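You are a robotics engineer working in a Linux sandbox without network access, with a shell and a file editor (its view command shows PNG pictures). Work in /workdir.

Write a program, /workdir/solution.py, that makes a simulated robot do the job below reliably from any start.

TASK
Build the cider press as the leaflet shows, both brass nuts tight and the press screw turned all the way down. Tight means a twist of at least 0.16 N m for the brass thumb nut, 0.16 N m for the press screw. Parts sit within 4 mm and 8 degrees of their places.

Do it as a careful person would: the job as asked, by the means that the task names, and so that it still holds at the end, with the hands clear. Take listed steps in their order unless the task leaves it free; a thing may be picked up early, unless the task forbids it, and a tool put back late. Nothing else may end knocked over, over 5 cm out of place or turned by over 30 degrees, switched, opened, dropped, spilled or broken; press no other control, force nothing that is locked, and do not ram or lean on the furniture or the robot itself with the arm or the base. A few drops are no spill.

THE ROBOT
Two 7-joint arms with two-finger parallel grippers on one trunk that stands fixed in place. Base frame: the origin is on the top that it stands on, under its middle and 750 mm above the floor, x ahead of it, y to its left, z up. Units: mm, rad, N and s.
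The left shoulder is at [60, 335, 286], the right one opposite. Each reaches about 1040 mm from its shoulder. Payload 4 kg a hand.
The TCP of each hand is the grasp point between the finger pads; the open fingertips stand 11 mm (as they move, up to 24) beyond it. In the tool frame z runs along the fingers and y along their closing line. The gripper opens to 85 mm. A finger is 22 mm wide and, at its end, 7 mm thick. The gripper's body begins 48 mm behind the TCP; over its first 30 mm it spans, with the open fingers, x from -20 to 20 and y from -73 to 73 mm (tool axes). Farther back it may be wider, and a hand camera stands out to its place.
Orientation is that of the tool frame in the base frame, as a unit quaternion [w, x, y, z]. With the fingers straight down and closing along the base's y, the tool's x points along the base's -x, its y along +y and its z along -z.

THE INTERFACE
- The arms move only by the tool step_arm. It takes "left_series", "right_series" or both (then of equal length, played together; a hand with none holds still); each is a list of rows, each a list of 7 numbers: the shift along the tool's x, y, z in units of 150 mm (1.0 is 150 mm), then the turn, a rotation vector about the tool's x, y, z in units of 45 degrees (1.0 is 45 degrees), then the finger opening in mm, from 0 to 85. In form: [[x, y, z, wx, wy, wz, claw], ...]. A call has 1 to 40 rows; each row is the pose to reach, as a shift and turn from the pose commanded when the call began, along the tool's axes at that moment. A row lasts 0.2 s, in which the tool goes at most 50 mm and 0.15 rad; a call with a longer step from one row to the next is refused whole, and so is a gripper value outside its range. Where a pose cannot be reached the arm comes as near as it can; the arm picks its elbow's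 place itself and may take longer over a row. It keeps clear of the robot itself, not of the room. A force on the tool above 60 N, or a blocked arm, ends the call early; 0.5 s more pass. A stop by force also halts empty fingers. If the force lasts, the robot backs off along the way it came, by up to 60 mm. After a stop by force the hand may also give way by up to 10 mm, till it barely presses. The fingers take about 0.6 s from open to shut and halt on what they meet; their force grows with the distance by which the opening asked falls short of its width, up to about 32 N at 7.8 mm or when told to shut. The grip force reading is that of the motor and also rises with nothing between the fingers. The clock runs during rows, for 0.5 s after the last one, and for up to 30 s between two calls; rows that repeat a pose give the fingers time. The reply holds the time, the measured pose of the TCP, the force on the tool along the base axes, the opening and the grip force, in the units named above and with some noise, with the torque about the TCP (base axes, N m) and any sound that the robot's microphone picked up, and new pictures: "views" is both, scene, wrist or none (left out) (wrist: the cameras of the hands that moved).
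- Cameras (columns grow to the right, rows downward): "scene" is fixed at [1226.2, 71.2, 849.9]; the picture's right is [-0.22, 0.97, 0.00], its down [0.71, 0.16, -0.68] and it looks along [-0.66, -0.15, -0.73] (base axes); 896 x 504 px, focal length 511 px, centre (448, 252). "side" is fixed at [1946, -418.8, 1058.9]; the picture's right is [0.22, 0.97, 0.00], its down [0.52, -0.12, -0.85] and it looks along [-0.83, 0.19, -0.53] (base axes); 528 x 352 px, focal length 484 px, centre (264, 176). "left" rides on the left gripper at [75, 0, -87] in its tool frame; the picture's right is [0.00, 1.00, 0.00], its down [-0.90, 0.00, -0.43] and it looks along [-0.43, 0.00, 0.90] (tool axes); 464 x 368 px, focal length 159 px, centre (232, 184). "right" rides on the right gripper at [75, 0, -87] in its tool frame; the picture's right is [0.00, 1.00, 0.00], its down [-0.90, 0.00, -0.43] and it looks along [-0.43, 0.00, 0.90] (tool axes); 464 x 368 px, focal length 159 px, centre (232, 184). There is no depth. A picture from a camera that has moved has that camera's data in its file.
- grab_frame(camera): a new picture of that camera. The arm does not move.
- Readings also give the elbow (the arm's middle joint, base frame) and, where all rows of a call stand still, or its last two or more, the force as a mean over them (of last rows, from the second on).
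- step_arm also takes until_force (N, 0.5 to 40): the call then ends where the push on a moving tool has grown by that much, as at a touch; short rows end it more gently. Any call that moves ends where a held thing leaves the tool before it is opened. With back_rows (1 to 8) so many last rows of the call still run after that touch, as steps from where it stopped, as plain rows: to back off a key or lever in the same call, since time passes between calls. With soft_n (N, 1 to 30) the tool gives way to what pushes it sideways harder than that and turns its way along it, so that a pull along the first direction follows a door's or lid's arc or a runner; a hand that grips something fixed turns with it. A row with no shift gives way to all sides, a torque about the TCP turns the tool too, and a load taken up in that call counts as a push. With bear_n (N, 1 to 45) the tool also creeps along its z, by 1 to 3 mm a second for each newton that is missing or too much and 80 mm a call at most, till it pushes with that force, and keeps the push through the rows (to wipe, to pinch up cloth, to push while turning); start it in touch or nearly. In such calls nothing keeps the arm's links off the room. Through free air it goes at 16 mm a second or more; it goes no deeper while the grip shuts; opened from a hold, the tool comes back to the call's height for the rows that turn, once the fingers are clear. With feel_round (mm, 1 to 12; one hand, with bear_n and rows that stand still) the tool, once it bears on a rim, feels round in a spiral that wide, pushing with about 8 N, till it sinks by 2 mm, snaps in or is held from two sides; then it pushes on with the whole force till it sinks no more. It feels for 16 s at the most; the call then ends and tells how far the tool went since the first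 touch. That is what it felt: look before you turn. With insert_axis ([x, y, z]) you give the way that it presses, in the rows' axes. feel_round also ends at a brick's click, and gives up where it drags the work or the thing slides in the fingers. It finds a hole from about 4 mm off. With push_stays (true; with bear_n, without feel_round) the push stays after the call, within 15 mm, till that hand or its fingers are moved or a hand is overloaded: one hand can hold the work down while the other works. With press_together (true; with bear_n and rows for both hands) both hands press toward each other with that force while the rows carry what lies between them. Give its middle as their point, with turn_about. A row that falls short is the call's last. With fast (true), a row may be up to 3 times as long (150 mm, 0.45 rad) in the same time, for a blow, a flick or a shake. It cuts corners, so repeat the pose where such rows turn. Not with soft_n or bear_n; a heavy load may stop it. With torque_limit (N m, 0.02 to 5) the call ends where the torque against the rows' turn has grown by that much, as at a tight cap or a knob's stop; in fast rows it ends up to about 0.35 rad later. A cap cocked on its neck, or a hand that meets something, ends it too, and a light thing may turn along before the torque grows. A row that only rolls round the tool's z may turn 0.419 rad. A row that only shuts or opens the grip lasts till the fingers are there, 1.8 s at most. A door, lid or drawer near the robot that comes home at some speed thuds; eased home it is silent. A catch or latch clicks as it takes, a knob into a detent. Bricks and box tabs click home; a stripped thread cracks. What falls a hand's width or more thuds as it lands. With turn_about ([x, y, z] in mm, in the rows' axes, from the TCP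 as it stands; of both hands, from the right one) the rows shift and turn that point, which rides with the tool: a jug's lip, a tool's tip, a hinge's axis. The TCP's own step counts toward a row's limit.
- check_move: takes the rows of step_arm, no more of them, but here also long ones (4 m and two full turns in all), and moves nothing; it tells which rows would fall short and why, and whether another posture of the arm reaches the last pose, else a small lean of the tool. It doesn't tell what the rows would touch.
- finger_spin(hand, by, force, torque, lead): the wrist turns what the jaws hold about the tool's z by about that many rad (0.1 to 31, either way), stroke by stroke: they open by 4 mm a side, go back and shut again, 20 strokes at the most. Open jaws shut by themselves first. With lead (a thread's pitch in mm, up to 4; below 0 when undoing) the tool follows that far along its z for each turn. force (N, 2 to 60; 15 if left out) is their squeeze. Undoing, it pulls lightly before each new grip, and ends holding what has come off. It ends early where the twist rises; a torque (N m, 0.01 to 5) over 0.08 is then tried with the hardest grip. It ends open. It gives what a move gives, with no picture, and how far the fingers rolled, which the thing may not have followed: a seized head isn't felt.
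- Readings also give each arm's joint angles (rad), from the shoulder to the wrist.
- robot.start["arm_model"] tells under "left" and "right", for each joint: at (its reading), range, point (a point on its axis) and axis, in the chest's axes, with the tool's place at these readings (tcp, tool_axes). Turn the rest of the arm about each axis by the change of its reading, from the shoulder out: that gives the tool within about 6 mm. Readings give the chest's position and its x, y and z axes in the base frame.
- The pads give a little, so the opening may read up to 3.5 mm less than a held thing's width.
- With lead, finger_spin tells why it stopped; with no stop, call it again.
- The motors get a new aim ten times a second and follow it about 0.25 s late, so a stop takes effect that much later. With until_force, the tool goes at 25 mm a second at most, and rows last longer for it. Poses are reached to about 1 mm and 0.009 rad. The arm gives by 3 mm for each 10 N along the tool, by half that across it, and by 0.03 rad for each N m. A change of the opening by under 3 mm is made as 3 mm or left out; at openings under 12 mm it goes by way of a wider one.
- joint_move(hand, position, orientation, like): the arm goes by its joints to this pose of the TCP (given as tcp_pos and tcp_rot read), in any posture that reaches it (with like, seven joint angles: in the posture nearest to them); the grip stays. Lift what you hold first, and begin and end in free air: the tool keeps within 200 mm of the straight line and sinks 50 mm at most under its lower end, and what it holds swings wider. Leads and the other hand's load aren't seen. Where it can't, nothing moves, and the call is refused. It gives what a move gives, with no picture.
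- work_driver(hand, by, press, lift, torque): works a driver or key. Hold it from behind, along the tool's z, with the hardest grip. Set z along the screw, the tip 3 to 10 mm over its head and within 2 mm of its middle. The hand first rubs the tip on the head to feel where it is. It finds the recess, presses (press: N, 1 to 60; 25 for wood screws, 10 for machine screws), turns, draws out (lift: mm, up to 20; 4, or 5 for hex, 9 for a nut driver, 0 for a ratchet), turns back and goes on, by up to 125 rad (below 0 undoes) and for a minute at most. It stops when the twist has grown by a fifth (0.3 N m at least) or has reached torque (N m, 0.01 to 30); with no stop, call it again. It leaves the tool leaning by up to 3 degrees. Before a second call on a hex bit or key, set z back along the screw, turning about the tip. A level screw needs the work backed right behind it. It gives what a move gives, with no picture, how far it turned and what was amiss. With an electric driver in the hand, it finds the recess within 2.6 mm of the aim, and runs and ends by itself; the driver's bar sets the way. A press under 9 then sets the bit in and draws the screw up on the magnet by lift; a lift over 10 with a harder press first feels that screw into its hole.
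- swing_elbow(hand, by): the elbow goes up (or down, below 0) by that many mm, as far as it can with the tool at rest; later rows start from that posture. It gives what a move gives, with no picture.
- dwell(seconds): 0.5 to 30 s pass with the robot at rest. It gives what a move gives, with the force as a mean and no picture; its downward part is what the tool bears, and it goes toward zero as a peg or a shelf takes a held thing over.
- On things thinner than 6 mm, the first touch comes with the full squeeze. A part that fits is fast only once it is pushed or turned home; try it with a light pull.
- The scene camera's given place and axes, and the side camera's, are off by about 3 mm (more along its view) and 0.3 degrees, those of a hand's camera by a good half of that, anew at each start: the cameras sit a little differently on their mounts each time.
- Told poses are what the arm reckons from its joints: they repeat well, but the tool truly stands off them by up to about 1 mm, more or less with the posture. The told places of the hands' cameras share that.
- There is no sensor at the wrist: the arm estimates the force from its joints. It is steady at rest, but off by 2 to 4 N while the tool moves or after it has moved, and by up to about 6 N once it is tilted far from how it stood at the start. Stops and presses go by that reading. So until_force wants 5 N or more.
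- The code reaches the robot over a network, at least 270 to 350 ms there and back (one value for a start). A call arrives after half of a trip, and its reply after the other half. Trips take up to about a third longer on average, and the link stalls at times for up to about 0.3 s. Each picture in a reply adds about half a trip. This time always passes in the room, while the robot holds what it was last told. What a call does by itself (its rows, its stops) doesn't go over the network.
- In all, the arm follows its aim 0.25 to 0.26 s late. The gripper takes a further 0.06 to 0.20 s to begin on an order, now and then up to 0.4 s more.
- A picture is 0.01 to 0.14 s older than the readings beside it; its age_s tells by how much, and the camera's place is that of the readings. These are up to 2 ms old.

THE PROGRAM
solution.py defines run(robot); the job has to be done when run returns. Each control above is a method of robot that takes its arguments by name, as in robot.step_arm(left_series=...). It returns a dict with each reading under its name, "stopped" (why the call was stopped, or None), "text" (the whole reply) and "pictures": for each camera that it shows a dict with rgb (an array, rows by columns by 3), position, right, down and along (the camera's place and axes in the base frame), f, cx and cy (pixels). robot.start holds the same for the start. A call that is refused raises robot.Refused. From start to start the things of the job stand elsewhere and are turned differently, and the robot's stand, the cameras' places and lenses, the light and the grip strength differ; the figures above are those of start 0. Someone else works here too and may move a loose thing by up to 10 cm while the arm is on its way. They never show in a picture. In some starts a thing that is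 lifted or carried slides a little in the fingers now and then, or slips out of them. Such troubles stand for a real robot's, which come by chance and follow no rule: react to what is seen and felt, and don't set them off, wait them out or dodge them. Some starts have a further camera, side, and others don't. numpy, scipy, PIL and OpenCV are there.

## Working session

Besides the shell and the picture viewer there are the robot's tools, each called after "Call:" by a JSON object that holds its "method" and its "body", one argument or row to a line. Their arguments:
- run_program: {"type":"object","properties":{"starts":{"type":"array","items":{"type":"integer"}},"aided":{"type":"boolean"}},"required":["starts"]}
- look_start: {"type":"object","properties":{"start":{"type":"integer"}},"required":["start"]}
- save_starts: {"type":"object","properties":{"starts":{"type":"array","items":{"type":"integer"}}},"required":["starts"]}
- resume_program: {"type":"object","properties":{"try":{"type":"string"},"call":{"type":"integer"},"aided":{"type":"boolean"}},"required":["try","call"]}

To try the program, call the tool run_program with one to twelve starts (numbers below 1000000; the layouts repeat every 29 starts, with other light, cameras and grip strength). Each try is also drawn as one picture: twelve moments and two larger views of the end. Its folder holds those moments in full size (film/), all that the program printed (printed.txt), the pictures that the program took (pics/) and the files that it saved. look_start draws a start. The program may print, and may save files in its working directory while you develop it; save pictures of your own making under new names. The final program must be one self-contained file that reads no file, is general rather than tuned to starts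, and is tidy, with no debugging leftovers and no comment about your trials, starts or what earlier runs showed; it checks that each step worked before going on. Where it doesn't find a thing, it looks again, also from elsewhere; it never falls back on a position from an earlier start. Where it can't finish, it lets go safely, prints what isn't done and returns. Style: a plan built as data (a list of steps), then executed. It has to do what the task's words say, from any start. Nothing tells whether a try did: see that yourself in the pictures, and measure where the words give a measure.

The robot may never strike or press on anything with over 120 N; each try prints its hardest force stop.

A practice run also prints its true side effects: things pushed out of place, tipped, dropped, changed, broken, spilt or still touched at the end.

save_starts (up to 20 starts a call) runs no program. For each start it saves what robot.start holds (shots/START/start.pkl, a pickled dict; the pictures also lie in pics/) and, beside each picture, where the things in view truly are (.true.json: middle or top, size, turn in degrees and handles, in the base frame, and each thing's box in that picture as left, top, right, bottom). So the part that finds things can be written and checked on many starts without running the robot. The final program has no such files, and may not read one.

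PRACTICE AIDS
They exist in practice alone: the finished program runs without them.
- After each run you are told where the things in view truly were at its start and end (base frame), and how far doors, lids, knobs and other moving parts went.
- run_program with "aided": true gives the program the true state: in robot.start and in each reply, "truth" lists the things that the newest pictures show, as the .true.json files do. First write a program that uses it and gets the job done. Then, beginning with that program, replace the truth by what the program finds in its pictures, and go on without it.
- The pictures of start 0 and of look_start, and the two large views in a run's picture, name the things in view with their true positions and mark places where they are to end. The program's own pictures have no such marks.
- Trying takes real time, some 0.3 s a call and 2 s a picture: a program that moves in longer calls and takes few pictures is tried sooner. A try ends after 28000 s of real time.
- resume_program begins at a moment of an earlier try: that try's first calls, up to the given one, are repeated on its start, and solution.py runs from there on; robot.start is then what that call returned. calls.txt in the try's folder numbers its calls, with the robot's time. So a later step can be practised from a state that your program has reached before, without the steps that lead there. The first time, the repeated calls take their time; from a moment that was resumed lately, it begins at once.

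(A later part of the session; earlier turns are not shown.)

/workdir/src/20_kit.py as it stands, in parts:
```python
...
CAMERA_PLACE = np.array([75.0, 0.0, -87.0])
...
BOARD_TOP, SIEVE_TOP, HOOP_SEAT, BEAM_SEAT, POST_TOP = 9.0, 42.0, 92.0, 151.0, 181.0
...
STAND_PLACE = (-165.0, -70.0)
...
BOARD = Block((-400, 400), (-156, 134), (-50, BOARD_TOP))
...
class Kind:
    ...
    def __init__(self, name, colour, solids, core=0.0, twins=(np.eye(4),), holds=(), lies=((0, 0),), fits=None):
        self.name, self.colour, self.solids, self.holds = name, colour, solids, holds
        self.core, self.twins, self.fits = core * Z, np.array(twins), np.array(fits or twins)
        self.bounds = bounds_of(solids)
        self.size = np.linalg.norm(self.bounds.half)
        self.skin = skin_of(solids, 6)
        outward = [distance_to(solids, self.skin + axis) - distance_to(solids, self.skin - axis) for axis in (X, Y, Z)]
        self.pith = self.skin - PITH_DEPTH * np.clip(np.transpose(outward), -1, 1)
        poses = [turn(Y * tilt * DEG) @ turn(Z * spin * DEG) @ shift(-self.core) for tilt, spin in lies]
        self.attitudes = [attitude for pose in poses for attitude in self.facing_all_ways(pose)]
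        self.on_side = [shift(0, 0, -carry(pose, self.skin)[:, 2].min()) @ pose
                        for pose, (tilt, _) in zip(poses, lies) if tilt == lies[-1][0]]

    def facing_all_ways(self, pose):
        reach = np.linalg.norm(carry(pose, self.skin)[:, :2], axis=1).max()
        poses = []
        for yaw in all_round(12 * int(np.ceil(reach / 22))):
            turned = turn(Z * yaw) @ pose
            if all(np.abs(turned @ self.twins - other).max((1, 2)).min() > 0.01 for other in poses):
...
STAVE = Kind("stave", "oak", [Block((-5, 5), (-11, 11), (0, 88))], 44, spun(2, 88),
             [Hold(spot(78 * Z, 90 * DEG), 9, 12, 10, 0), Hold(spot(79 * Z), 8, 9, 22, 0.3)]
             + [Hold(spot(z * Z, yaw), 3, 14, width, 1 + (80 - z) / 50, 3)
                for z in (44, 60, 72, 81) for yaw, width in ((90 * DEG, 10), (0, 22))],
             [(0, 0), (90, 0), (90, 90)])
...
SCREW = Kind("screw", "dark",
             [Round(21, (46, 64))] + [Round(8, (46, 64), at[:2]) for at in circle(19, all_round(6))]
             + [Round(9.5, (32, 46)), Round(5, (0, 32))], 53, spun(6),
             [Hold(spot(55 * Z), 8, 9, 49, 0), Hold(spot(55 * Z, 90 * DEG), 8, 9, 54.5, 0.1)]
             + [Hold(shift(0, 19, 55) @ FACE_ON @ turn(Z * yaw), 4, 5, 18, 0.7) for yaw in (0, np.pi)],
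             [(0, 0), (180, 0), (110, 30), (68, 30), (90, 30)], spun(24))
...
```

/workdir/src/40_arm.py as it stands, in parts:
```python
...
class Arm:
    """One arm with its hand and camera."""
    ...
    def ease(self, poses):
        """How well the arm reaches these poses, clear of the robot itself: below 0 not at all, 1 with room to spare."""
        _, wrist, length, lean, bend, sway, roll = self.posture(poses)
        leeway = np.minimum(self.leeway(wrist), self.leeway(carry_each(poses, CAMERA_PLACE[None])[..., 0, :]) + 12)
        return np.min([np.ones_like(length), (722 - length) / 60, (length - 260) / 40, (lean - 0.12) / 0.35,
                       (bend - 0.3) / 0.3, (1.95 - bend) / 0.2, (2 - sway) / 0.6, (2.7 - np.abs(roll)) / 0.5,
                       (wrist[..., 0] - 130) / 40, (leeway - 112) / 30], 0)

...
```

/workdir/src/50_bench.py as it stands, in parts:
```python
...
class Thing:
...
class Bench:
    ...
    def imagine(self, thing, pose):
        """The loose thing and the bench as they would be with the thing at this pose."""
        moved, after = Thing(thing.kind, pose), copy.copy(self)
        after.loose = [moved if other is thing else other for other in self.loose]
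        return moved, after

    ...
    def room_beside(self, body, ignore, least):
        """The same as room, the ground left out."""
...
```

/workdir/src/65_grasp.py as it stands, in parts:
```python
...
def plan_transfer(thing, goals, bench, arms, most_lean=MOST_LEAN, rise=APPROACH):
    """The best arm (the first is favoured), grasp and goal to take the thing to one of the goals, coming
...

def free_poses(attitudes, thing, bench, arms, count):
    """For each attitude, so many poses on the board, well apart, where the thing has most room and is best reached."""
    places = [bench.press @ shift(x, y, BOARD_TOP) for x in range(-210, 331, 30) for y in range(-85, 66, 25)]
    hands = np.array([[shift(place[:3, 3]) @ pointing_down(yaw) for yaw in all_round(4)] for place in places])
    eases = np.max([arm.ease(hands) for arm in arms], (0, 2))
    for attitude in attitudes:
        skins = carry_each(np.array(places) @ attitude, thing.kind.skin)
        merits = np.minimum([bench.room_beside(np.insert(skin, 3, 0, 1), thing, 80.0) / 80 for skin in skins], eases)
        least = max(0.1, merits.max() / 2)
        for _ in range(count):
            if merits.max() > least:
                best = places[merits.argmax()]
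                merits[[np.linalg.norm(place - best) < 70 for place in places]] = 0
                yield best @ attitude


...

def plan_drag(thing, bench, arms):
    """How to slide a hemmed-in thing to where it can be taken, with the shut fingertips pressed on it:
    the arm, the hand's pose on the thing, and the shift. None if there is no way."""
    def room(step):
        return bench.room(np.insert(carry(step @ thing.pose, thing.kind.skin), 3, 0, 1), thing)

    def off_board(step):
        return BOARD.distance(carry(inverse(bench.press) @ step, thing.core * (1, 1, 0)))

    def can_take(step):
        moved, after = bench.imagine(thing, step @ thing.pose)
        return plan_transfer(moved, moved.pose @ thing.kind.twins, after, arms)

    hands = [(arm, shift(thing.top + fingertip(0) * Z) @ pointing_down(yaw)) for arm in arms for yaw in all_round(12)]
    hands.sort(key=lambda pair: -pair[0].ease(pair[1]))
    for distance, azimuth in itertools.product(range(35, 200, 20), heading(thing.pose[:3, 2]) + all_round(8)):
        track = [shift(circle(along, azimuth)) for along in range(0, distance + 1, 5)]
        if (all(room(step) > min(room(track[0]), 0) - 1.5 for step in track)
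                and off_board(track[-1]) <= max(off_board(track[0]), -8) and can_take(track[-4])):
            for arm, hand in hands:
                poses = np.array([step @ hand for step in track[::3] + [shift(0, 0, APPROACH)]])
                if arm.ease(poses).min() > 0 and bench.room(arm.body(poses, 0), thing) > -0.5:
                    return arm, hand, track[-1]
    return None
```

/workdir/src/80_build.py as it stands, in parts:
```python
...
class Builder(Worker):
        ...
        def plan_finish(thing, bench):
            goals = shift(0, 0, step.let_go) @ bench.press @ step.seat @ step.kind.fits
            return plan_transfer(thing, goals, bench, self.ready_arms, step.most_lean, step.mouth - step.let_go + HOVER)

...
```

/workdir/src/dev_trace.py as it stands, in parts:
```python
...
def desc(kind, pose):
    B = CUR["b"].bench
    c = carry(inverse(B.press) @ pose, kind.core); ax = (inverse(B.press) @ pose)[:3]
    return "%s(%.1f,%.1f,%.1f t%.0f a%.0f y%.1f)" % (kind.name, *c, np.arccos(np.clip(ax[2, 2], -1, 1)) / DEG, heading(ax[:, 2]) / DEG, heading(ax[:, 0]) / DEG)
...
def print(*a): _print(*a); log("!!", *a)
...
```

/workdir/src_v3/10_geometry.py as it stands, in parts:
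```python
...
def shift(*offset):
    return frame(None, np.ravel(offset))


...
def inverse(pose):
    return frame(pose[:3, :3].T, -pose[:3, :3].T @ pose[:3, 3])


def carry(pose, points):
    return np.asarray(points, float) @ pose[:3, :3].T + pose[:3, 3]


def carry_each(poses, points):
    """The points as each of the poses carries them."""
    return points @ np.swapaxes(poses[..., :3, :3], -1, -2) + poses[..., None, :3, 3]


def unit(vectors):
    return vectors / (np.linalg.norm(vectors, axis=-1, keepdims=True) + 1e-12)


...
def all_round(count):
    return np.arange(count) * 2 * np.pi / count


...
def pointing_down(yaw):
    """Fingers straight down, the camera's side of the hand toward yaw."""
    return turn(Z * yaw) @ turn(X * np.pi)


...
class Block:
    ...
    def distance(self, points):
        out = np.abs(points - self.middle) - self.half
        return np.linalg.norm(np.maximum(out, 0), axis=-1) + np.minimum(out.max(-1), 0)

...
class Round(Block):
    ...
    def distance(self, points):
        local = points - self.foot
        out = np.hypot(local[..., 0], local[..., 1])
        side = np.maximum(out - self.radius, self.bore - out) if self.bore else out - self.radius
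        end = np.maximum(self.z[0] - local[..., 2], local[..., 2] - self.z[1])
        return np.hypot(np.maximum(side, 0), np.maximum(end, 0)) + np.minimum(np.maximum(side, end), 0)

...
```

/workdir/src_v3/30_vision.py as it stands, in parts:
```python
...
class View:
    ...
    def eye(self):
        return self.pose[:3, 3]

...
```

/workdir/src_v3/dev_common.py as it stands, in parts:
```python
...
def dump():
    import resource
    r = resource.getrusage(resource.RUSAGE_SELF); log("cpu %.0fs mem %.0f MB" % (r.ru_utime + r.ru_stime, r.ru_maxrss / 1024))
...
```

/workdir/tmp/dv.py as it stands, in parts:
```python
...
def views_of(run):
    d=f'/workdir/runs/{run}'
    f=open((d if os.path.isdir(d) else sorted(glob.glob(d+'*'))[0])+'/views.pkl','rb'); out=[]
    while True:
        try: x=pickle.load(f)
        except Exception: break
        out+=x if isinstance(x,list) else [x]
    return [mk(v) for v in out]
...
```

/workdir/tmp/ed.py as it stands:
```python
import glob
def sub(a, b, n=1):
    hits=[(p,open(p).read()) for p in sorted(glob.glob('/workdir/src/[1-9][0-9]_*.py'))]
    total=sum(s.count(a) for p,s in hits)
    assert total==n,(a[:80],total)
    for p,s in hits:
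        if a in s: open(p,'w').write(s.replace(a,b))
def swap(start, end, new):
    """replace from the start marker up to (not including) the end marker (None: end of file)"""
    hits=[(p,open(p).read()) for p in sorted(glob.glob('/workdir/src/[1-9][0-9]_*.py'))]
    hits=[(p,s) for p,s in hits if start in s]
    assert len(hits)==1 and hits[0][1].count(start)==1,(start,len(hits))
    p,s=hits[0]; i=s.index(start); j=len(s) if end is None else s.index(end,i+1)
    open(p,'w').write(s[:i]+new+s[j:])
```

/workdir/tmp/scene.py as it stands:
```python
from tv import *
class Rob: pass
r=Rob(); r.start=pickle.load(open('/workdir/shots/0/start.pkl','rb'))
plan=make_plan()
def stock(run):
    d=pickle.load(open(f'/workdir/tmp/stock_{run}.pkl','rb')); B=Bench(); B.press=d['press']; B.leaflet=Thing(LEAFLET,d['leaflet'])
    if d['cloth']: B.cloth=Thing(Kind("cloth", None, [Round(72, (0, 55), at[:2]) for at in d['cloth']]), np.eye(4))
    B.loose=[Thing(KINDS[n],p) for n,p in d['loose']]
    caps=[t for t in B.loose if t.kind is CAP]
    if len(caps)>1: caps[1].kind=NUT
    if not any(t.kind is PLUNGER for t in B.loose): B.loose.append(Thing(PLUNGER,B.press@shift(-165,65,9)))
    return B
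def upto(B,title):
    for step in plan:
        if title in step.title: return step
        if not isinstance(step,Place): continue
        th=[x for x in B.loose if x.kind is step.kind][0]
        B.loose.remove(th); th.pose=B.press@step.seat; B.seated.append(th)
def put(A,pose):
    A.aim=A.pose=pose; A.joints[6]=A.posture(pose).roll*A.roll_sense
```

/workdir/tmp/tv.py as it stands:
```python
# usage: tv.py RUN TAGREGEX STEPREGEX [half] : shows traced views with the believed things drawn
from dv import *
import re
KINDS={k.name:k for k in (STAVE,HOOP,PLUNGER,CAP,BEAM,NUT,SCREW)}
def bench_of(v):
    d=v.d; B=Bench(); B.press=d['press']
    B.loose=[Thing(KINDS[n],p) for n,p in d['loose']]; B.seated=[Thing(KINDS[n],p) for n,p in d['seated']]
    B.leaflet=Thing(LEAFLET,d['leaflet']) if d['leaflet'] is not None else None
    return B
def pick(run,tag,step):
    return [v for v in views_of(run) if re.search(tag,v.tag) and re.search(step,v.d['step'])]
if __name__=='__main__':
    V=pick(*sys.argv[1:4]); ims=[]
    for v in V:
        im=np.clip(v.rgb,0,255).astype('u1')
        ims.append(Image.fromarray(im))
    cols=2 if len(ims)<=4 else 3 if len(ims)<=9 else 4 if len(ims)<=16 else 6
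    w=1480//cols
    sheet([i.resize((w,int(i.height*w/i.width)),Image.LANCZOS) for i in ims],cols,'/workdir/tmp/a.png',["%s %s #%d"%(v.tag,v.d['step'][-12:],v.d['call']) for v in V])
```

```bash
cd /workdir/tmp && cat > e3.py <<'E'
from ed import *
sub('''        self.attitudes = [attitude for pose in poses for attitude in self.facing_all_ways(pose)]
        self.on_side = [shift(0, 0, -carry(pose, self.skin)[:, 2].min()) @ pose
                        for pose, (tilt, _) in zip(poses, lies) if tilt == lies[-1][0]]

    def facing_all_ways(self, pose):
        reach = np.linalg.norm(carry(pose, self.skin)[:, :2], axis=1).max()
        poses = []
        for yaw in all_round(12 * int(np.ceil(reach / 22))):
''','''        self.attitudes = [attitude for pose in poses for attitude in self.facing_all_ways(pose, 22)]
        self.on_side = [shift(0, 0, -carry(pose, self.skin)[:, 2].min()) @ pose
                        for pose, (tilt, _) in zip(poses, lies) if tilt == lies[-1][0]]

    def facing_all_ways(self, pose, girth=1000):
        """The pose in a dozen turns about the vertical for each girth of its reach, less those that look the same."""
        reach = np.linalg.norm(carry(pose, self.skin)[:, :2], axis=1).max()
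        poses = []
        for yaw in all_round(12 * int(np.ceil(reach / girth))):
''')
swap("def free_poses(", "def plan_drag(", '''def free_poses(attitudes, thing, bench, arms, count=4):
    """The thing's poses on the board, in these attitudes and facing all ways, where it has most room and is best
    reached: so many for each way, well apart."""
    places = np.array([shift(x, y, BOARD_TOP) for x in range(-210, 371, 20) for y in range(-130, 111, 20)])
    hands = bench.press @ places[:, None] @ np.array([pointing_down(yaw) for yaw in all_round(4)])
    eases = np.max([arm.ease(hands) for arm in arms], (0, 2))
    for attitude in itertools.chain(*map(thing.kind.facing_all_ways, attitudes)):
        skins = carry_each(places @ attitude, thing.kind.skin)
        rooms = [bench.room_beside(np.insert(carry(bench.press, skin), 3, 0, 1), thing, 80.0) for skin in skins]
        margins = -BOARD.distance(skins * (1, 1, 0) + BOARD.middle * Z).max(1)
        merits = np.min([np.array(rooms) / 80, margins / 25, eases], 0)
        least = max(0.1, merits.max() / 3)
        for _ in range(count):
            if merits.max() > least:
                best = places[merits.argmax()]
                merits[np.linalg.norm(places - best, axis=(1, 2)) < 70] = 0
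                yield bench.press @ best @ attitude


def plan_regrasp(thing, plan_finish, bench, arms):
    """A transfer to where the thing is easier to take: upright, else on its side as it is best to go on from.
    None if there is no way. Plan_finish plans the last transfer of a thing on a bench."""
    kind, stand = thing.kind, bench.press @ shift(*STAND_PLACE, BOARD_TOP)
    upright = [stand] if kind is SCREW else list(free_poses([np.eye(4)], thing, bench, arms))

    def plan_upright(thing, bench):
        goals = [pose @ fit for pose in upright for fit in kind.fits]
        return plan_transfer(thing, np.array(goals), bench, arms) if goals else None

    def plan_lying():
        best, best_merit = None, -np.inf
        for pose in free_poses(kind.on_side, thing, bench, arms):
            transfer = plan_transfer(thing, pose @ kind.twins, bench, arms)
            imagined = bench.imagine(thing, pose)
            onward = transfer and (plan_finish(*imagined) or plan_upright(*imagined))
            if onward and transfer.merit + onward.merit > best_merit:
                best, best_merit = transfer, transfer.merit + onward.merit
        return best

    return plan_upright(thing, bench) or plan_lying()


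''')
E
python e3.py && cat > t8.py <<'E'
from scene import *
V=pick("026_start10","examine","stave 5$"); 
arms=[Arm(r,'left'),Arm(r,'right')]
for v in (V[-1],V[2]):
  B=bench_of(v); th=B.loose[0]; print(desc(B,th))
  t=time.time(); up=list(free_poses([np.eye(4)],th,B,arms)); print(len(up),[tuple(carry(inverse(B.press),p[:3,3]).round()[:2].tolist()) for p in up[:4]],time.time()-t)
  for k in range(3):
    t=time.time(); tr=plan_regrasp(th,lambda t,b:None,B,arms); print(tr and (tr.arm.side,desc(B,Thing(STAVE,tr.goal)),round(tr.merit,2)),time.time()-t)
    if not tr or abs(tr.goal[2,2])>.9: break
    th.pose=tr.goal
E
OMP_NUM_THREADS=1 timeout 570 python -u t8.py
```

```text
stave(-6.9,120.8,14.0 t90 a112 y-19.0)
24 [(270.0, 50.0), (50.0, -130.0), (130.0, 110.0), (-130.0, -130.0)] 1.4848339557647705
('right', 'stave(-150.0,-130.0,53.0 t0 a0 y90.0)', np.float64(-2.02)) 2.820784330368042
stave(26.0,134.4,14.9 t91 a112 y14.9)
24 [(270.0, 50.0), (50.0, -130.0), (130.0, 110.0), (-130.0, -130.0)] 1.460249900817871
('right', 'stave(110.0,-110.0,14.0 t90 a-150 y30.0)', np.float64(-1.4)) 26.645212173461914
('left', 'stave(130.0,110.0,53.0 t180 a-90 y-180.0)', np.float64(-1.11)) 2.439117193222046
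```

```bash
cd /workdir/tmp && cat > mkset.py <<'E'
# groups of views on which a stave was looked for, with the place aimed at
from tv import *
SIG=[unit(np.array(s)) for s in ((-0.25,0,1),(-0.15,0.5,1),(-0.15,-0.5,1))]
def meet(vs):
    best=(9e9,None)
    for ch in itertools.product(SIG,repeat=len(vs)):
        A=np.zeros((3,3));b=np.zeros(3);L=[]
        for v,s in zip(vs,ch):
            e=carry(v.hand[0],CAMERA_PLACE); d=v.hand[0][:3,:3]@s; P=np.eye(3)-np.outer(d,d); A+=P;b+=P@e;L.append((P,e,d))
        p=np.linalg.solve(A+1e-9*np.eye(3),b); err=max(np.linalg.norm(P@(p-e)) for P,e,d in L)+sum(max(0,100-(p-e)@d) for P,e,d in L)+max(0,-p[2])
        if err<best[0]: best=(err,p)
    return best
out=[]
for run in sorted(glob.glob('/workdir/runs/02[56]_*')):
    run=run.split('/')[-1]; V=views_of(run); i=0; n0=len(out)
    while i<len(V):
        v=V[i]; n={'look_closer':2,'examine':2,'leads':4}.get(v.tag)
        g=V[i:i+n] if n else []
        if n and len(g)==n and all(x.tag==v.tag for x in g) and 'stave' in v.d['step'] and v.d['call']>75:
            err,p=meet(g)
            if err<6:
                out.append(dict(run=run,tag=v.tag,call=g[-1].d['call'],place=p,views=[x.d for x in g])); i+=n; continue
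        i+=1
    print(run,len(out)-n0)
keep=[g for g in out if not (g['run']=='026_start1' and g['call']>1100)]
pickle.dump(keep,open('staveset.pkl','wb')); print(len(keep),sum(g['tag']=='leads' for g in keep))
E
OMP_NUM_THREADS=1 timeout 570 python mkset.py; ls -la staveset.pkl
```

```text
025_start0 8
025_start1 39
025_start2 6
025_start3 20
025_start5 28
025_start8 23
026_start1 140
026_start10 15
026_start3 9
026_start5 8
026_start8 7
026_start9 10
238 71
-rw-r--r-- 1 agent agent 319564379 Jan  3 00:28 staveset.pkl
```

```bash
cd /workdir && ls && wc -l src/*.py && cat build.sh && cat src/60_find.py
```

```text
build.sh
old
pics
runs
shots
solution.py
src
src_v1
src_v2
src_v3
start0
tmp
   214 src/10_geometry.py
   135 src/20_kit.py
   292 src/30_vision.py
   208 src/40_arm.py
    99 src/50_bench.py
   219 src/60_find.py
   154 src/65_grasp.py
   222 src/70_work.py
   307 src/80_build.py
    29 src/dev_common.py
    20 src/dev_drop.py
    25 src/dev_dropdata.py
    32 src/dev_kin.py
    10 src/dev_staves.py
    22 src/dev_survey.py
    94 src/dev_trace.py
  2082 total
#!/bin/bash
cd /workdir; cat src/[1-9][0-9]_*.py $(for f in "$@"; do echo src/dev_$f.py; done) > solution.py; python -c "import ast;ast.parse(open('solution.py').read())"


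# ---------------------------------------------------------------- finding

MAP_STEP, RELIEF_STEP = 3.5, 1.25
LEANS = [np.eye(4)[None]] + [np.array([turn(circle(lean * DEG, azimuth))
                                       for lean in (-58, -42, -28, -17, -8, 0, 8, 17, 28, 42, 58)])
                             for azimuth in all_round(8)[:4]]
FREE_PLAY = (3, 3, 2, 0.1, 0.1, 0.1)
LEVEL_PLAY = (3, 3, 1e-3, 1e-5, 1e-5, 0.1)
RACK_PLAY = (0.08, 0.5, 1e-3, 1e-5, 1e-5, 1e-3)
FAINT, FAIR, CLEAR, SURE = 0.22, 0.3, 0.35, 0.55
NEAR, WIDE = 18.0, 120.0
# The kinds that are searched for together, and the support from afar that spares them a closer look.
LOOK_ALIKES = {(HOOP,): CLEAR, (BEAM,): CLEAR, (PLUNGER,): CLEAR, (SCREW,): CLEAR, (NUT, CAP): SURE, (STAVE,): SURE}


def colour_map(views, colour, points, screens=()):
    """How much each point has this colour, as a mean over the views that see it; near views count more."""
    flat = points.reshape(-1, 3)
    total, weight = np.zeros(len(flat)), np.full(len(flat), 0.1)
    for view in views:
        seen = np.flatnonzero(view.sees(flat, screens))
        sharpness = np.square(view.focal / np.linalg.norm(flat[seen] - view.eye, axis=1))
        total[seen] += sharpness * view.sample(colour, view.project(flat[seen]))
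        weight[seen] += sharpness
    return (total / weight).reshape(points.shape[:-1]).astype(np.float32)


def footprint_match(values, points, band):
    """For each cell of the map, how much more the footprint of these points has the colour than its surround."""
    cells = np.round(points[:, :2] / MAP_STEP).astype(int)
    half = np.abs(cells).max() + band + 2
    inside = np.zeros((2 * half + 1,) * 2, bool)
    inside[tuple((cells + half).T)] = True
    inside = ndimage.binary_closing(inside, np.ones((3, 3)))
    around = ndimage.binary_dilation(inside, iterations=band + 1) & ~ndimage.binary_dilation(inside)
    return cv2.filter2D(values, -1, inside / inside.sum() - around / around.sum())


def find_press(views):
    """The rough pose of the press, by the shape of its red tray; None if it is not seen."""
    grid = plane_grid(np.arange(60, 1000, MAP_STEP), np.arange(-520, 560, MAP_STEP))
    red = colour_map(views, "red", grid + 28 * Z)
    tray = skin_of(TRAY, 3)
    tray = tray[np.hypot(tray[:, 0], tray[:, 1]) > 48]
    best_match, best_pose = 0.4, None
    for yaw in all_round(120):
        match = footprint_match(red, carry(turn(Z * yaw), tray), 4)
        if match.max() > best_match:
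            best_match, best_pose = match.max(), shift(grid.reshape(-1, 3)[match.argmax()]) @ turn(Z * yaw)
    return best_pose


def bench_grid(bench):
    return carry(bench.press, plane_grid(np.arange(-500, 580, MAP_STEP), np.arange(-250, 340, MAP_STEP)))


def peaks_of(match, count, least):
    """The cells of the highest separate peaks of the map."""
    cells = np.argwhere((match == ndimage.maximum_filter(match, 9)) & (match > least))
    return [tuple(cell) for cell in cells[np.argsort(-match[tuple(cells.T)])[:count]]]


def find_leaflet(views, bench):
    """The leaflet behind the board, first by the pale strip along its foot; None if it is not seen."""
    grid = carry(bench.press, plane_grid(np.arange(-450, 450, MAP_STEP), np.arange(145, 380, MAP_STEP)))
    pale = colour_map(views, "pale", grid + 5 * Z, bench.screens())
    strip = LEAFLET.skin[LEAFLET.skin[:, 2] < 15]
    yaws = np.arange(-40, 41, 1.5) * DEG
    matches = np.array([footprint_match(pale, carry(turn(Z * yaw) @ LEAFLET_LEAN, strip), 3) for yaw in yaws])
    views = [view.coarser(carry(bench.press, 200 * Y), 4.0) for view in views]
    for k, row, column in peaks_of(matches, 8, 0.02):
        foot = shift(grid[row, column]) @ frame(bench.press[:3, :3]) @ turn(Z * yaws[k])
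        fit = best_of(refine(LEAFLET, foot @ shift(along, -4, 0) @ LEAFLET_LEAN, views, (20, 8, 1, 0.02, 0.002, 0.05),
                             pivot=foot) for along in (-40, -20, 0, 20, 40))
        if fit.support > 0.58:
            return Thing(LEAFLET, fit.pose)
    return None


def find_cloth(views, bench):
    """The largest patch of warm colour off the board, if it is larger than any part; else None."""
    grid = bench_grid(bench)
    warm = colour_map(views, "warm", grid + 25 * Z, bench.screens(bench.cloth)) > 0.4
    patches, _ = ndimage.label(ndimage.binary_opening(warm & (bench.above_ground(grid + 40 * Z) > 39), iterations=2))
    cloth = patches == np.argmax(np.bincount(patches.ravel(), minlength=2)[1:]) + 1
    if cloth.sum() * MAP_STEP ** 2 < 13000:
        return None
    return Thing(Kind("cloth", None, [Round(22, (0, 55), at[:2]) for at in grid[::8, ::8][cloth[::8, ::8]]]), np.eye(4))


def likely_places(kind, views, bench, count):
    """The places where the pictures have most the colour and footprint of this kind, each with how well it matches."""
    grid = bench_grid(bench)
    maps, best = {}, np.zeros(grid.shape[:2])
    for attitude in kind.attitudes:
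        bulk = carry(attitude, kind.skin)
        bulk[:, 2] -= bulk[:, 2].min()
        height = min((17, 35, 58), key=lambda level: abs(5 - carry(attitude, kind.skin)[:, 2].min() - level))
        if height not in maps:
            maps[height] = colour_map(views, kind.colour, grid + height * Z, bench.screens())
        best = np.maximum(best, footprint_match(maps[height], bulk[np.abs(bulk[:, 2] + BOARD_TOP - height) < 25], 3))
    if bench.leaflet:
        across, behind, _ = np.moveaxis(carry(inverse(bench.leaflet.pose), grid), -1, 0)
        best[(behind > 0) & (np.abs(across) < 260)] = 0
    if bench.cloth and kind.colour in ("warm", "oak"):
        best[distance_to(bench.cloth.kind.solids, grid) < 25] = 0
    return [(grid[cell], best[cell]) for cell in peaks_of(best, count, 0.12)]


def best_views(views, point, screens, count):
    """The sharpest views that have a free sight of what is round the point."""
    around = point + np.r_[np.eye(3), -np.eye(3)[:2]] * 12
    merits = [np.mean(view.sees(around, screens)) ** 2 / np.linalg.norm(view.eye - point) for view in views]
    return [views[k] for k in np.argsort(merits)[:-count - 1:-1] if merits[k] > 0]


def resting_poses(kind, place, spread, bench, ignore):
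    """The poses in which a part could rest with its core within spread of the place: in each of its attitudes,
    and leaning from these as far as what lies under it lets it sink."""
    stride, middle = 2 + (spread > 40), shift(*place[:2], 0) @ frame(bench.press[:3, :3])
    count = int(spread / RELIEF_STEP / stride)
    margin = int(np.linalg.norm(kind.pith - kind.core, axis=1).max() / RELIEF_STEP) + 1
    ticks = np.arange(-count, count + 1) * stride * RELIEF_STEP
    relief = bench.relief(middle, RELIEF_STEP, count * stride + margin, ignore)
    under = np.lib.stride_tricks.sliding_window_view(relief, (2 * count * stride + 1,) * 2)[..., ::stride, ::stride]
    found = []
    for attitude, leans in itertools.product(kind.attitudes, LEANS):
        points = carry_each(leans @ attitude, kind.pith).astype(np.float32)
        across, along = np.moveaxis(np.round(points[..., :2] / RELIEF_STEP).astype(int) + margin, -1, 0)
        heights = (under[across, along] - points[..., 2, None, None]).max(1) + PITH_DEPTH
        lean = heights.argmin(0)
        i, j = np.nonzero((len(leans) == 1) | ~np.isin(lean, (0, len(leans) // 2, len(leans) - 1)))
        poses = leans[lean[i, j]] @ attitude
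        poses[:, :3, 3] += np.c_[ticks[i], ticks[j], heights.min(0)[i, j]]
        found.append((middle @ poses).astype(np.float32))
    return np.concatenate(found)


def best_poses(kind, poses, views, count):
    """Those of the poses that the views bear out best, each well apart from the better ones."""
    for stride, most in ((6, len(poses) // 20 + 300), (1, 2000)):
        poses = poses[np.argsort(-likeness(kind, poses, views, stride))[:most]]
    marks = carry_each(poses, kind.bounds.middle + np.diag(kind.bounds.half))
    while count and len(poses):
        yield shift(poses[0, :3, 3]) @ turn(untwist(poses[0])[3:])
        same = carry_each(poses[0] @ kind.twins, kind.bounds.middle + np.diag(kind.bounds.half))
        apart = np.linalg.norm(marks[:, None] - same, axis=-1).max(-1).min(-1) > 3 + kind.size / 10
        poses, marks, count = poses[apart], marks[apart], count - 1


def levelled(fit, bench):
    """The fit's pose set flat on the ground under it, if it is nearly so and there is room for that; else None."""
    kind, core = fit.kind, carry(fit.pose, fit.kind.core)
    axes = fit.pose[:3, :3].T[0 if kind is STAVE else 2:]
    up = max(np.r_[axes, -axes], key=lambda axis: axis[2])
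    level = swing(up, Z) @ frame(fit.pose[:3, :3]) @ shift(-kind.core)
    ground = BOARD_TOP * (core[2] - bench.above_ground(core) > BOARD_TOP - 0.01)
    level = shift(*core[:2], ground - carry(level, kind.skin)[:, 2].min()) @ level
    near = angle_between(up, Z) < 12 * DEG and abs(carry(level, kind.core)[2] - core[2]) < 4
    return level if near and bench.above_ground(carry(level, kind.skin)).min() > -1 else None


def refit(kind, pose, views, bench, ignore):
    """The fit of a part that has not changed its height or tilt."""
    racked = bench.rack_place(kind, pose)
    if racked is None:
        return refine(kind, pose, views, LEVEL_PLAY, bench.screens(ignore))
    return refine(kind, racked, views, RACK_PLAY, bench.screens(ignore))


def is_still_there(thing, views, bench):
    """Whether the views bear out a known thing. Among the rack's many edges, a stave is told by its colour."""
    if bench.rack_place(thing.kind, thing.pose) is None:
        close = best_views(views, thing.top, bench.screens(thing), 4)
        return refit(thing.kind, thing.pose, close, bench, thing).support > FAINT
    line = carry(thing.pose, np.arange(45, 85, 4)[:, None] * Z)
    sides = [view for view in views if view.sees(line).all() and angle_between(view.eye - line[-1], Z) > 15 * DEG]
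    return not sides or np.mean([view.sample("warm", view.project(line)) for view in sides]) > 0.45


def colour_share(fit, views, screens):
    """How much of what the views should show of the part has its colour."""
    kind, values = fit.kind, [np.zeros(1)]
    for view in views:
        eye = carry(inverse(fit.pose), view.eye)
        points = carry(fit.pose, kind.skin[~hidden_by(kind.solids, kind.skin, eye, -0.2)])
        values.append(view.sample(kind.colour, view.project(points))[view.sees(points, screens)])
    return np.concatenate(values).mean()


def credit(fit, views, screens):
    """How far a fit is to be believed. A stave's straight edges match much else, so its ends have to show too."""
    if fit.kind is STAVE:
        return ramp(likeness(STAVE, fit.pose[None], views)[0], 0.1, 0.36)
    return ramp(colour_share(fit, views, screens), 0, 0.3)


def locate(kind, place, views, bench, known=None, spread=NEAR):
    """The best fit of a part whose core lies about over this place, in any way that it can lie there.
    Known is the thing that it is taken to be, if any."""
    screens = bench.screens(known)
    top = np.r_[place[:2], max(place[2], BOARD_TOP + kind.bounds.high[2])]
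    views = best_views(views, top, screens, 4) if len(views) > 4 else views
    rough_views = [view.coarser(place, 1.8) for view in views]
    trials = list(best_poses(kind, resting_poses(kind, place, spread, bench, known), rough_views, int(5 + spread / 5)))
    fits = [Fit(kind, trials[0], 0.0)]
    for pose in trials + ([known.pose] if known and known.kind is kind else []):
        pose = refine(kind, pose, rough_views, FREE_PLAY, screens, reaches=(4, 3)).pose
        fit = refine(kind, pose, views, FREE_PLAY, screens)
        level = levelled(fit, bench)
        if level is not None:
            fit = best_of([refit(kind, level, views, bench, known), fit._replace(support=0.7 * fit.support)])
        skin = carry(fit.pose, kind.skin)
        sunk = max(-bench.above_ground(skin).min(), 0)
        if sunk < 3 and bench.room(np.insert(skin, 3, 0, 1), known) > -5.5:
            fits.append(Fit(kind, shift(0, 0, sunk) @ fit.pose, fit.support * credit(fit, views, screens)))
    return best_of(fits)
```

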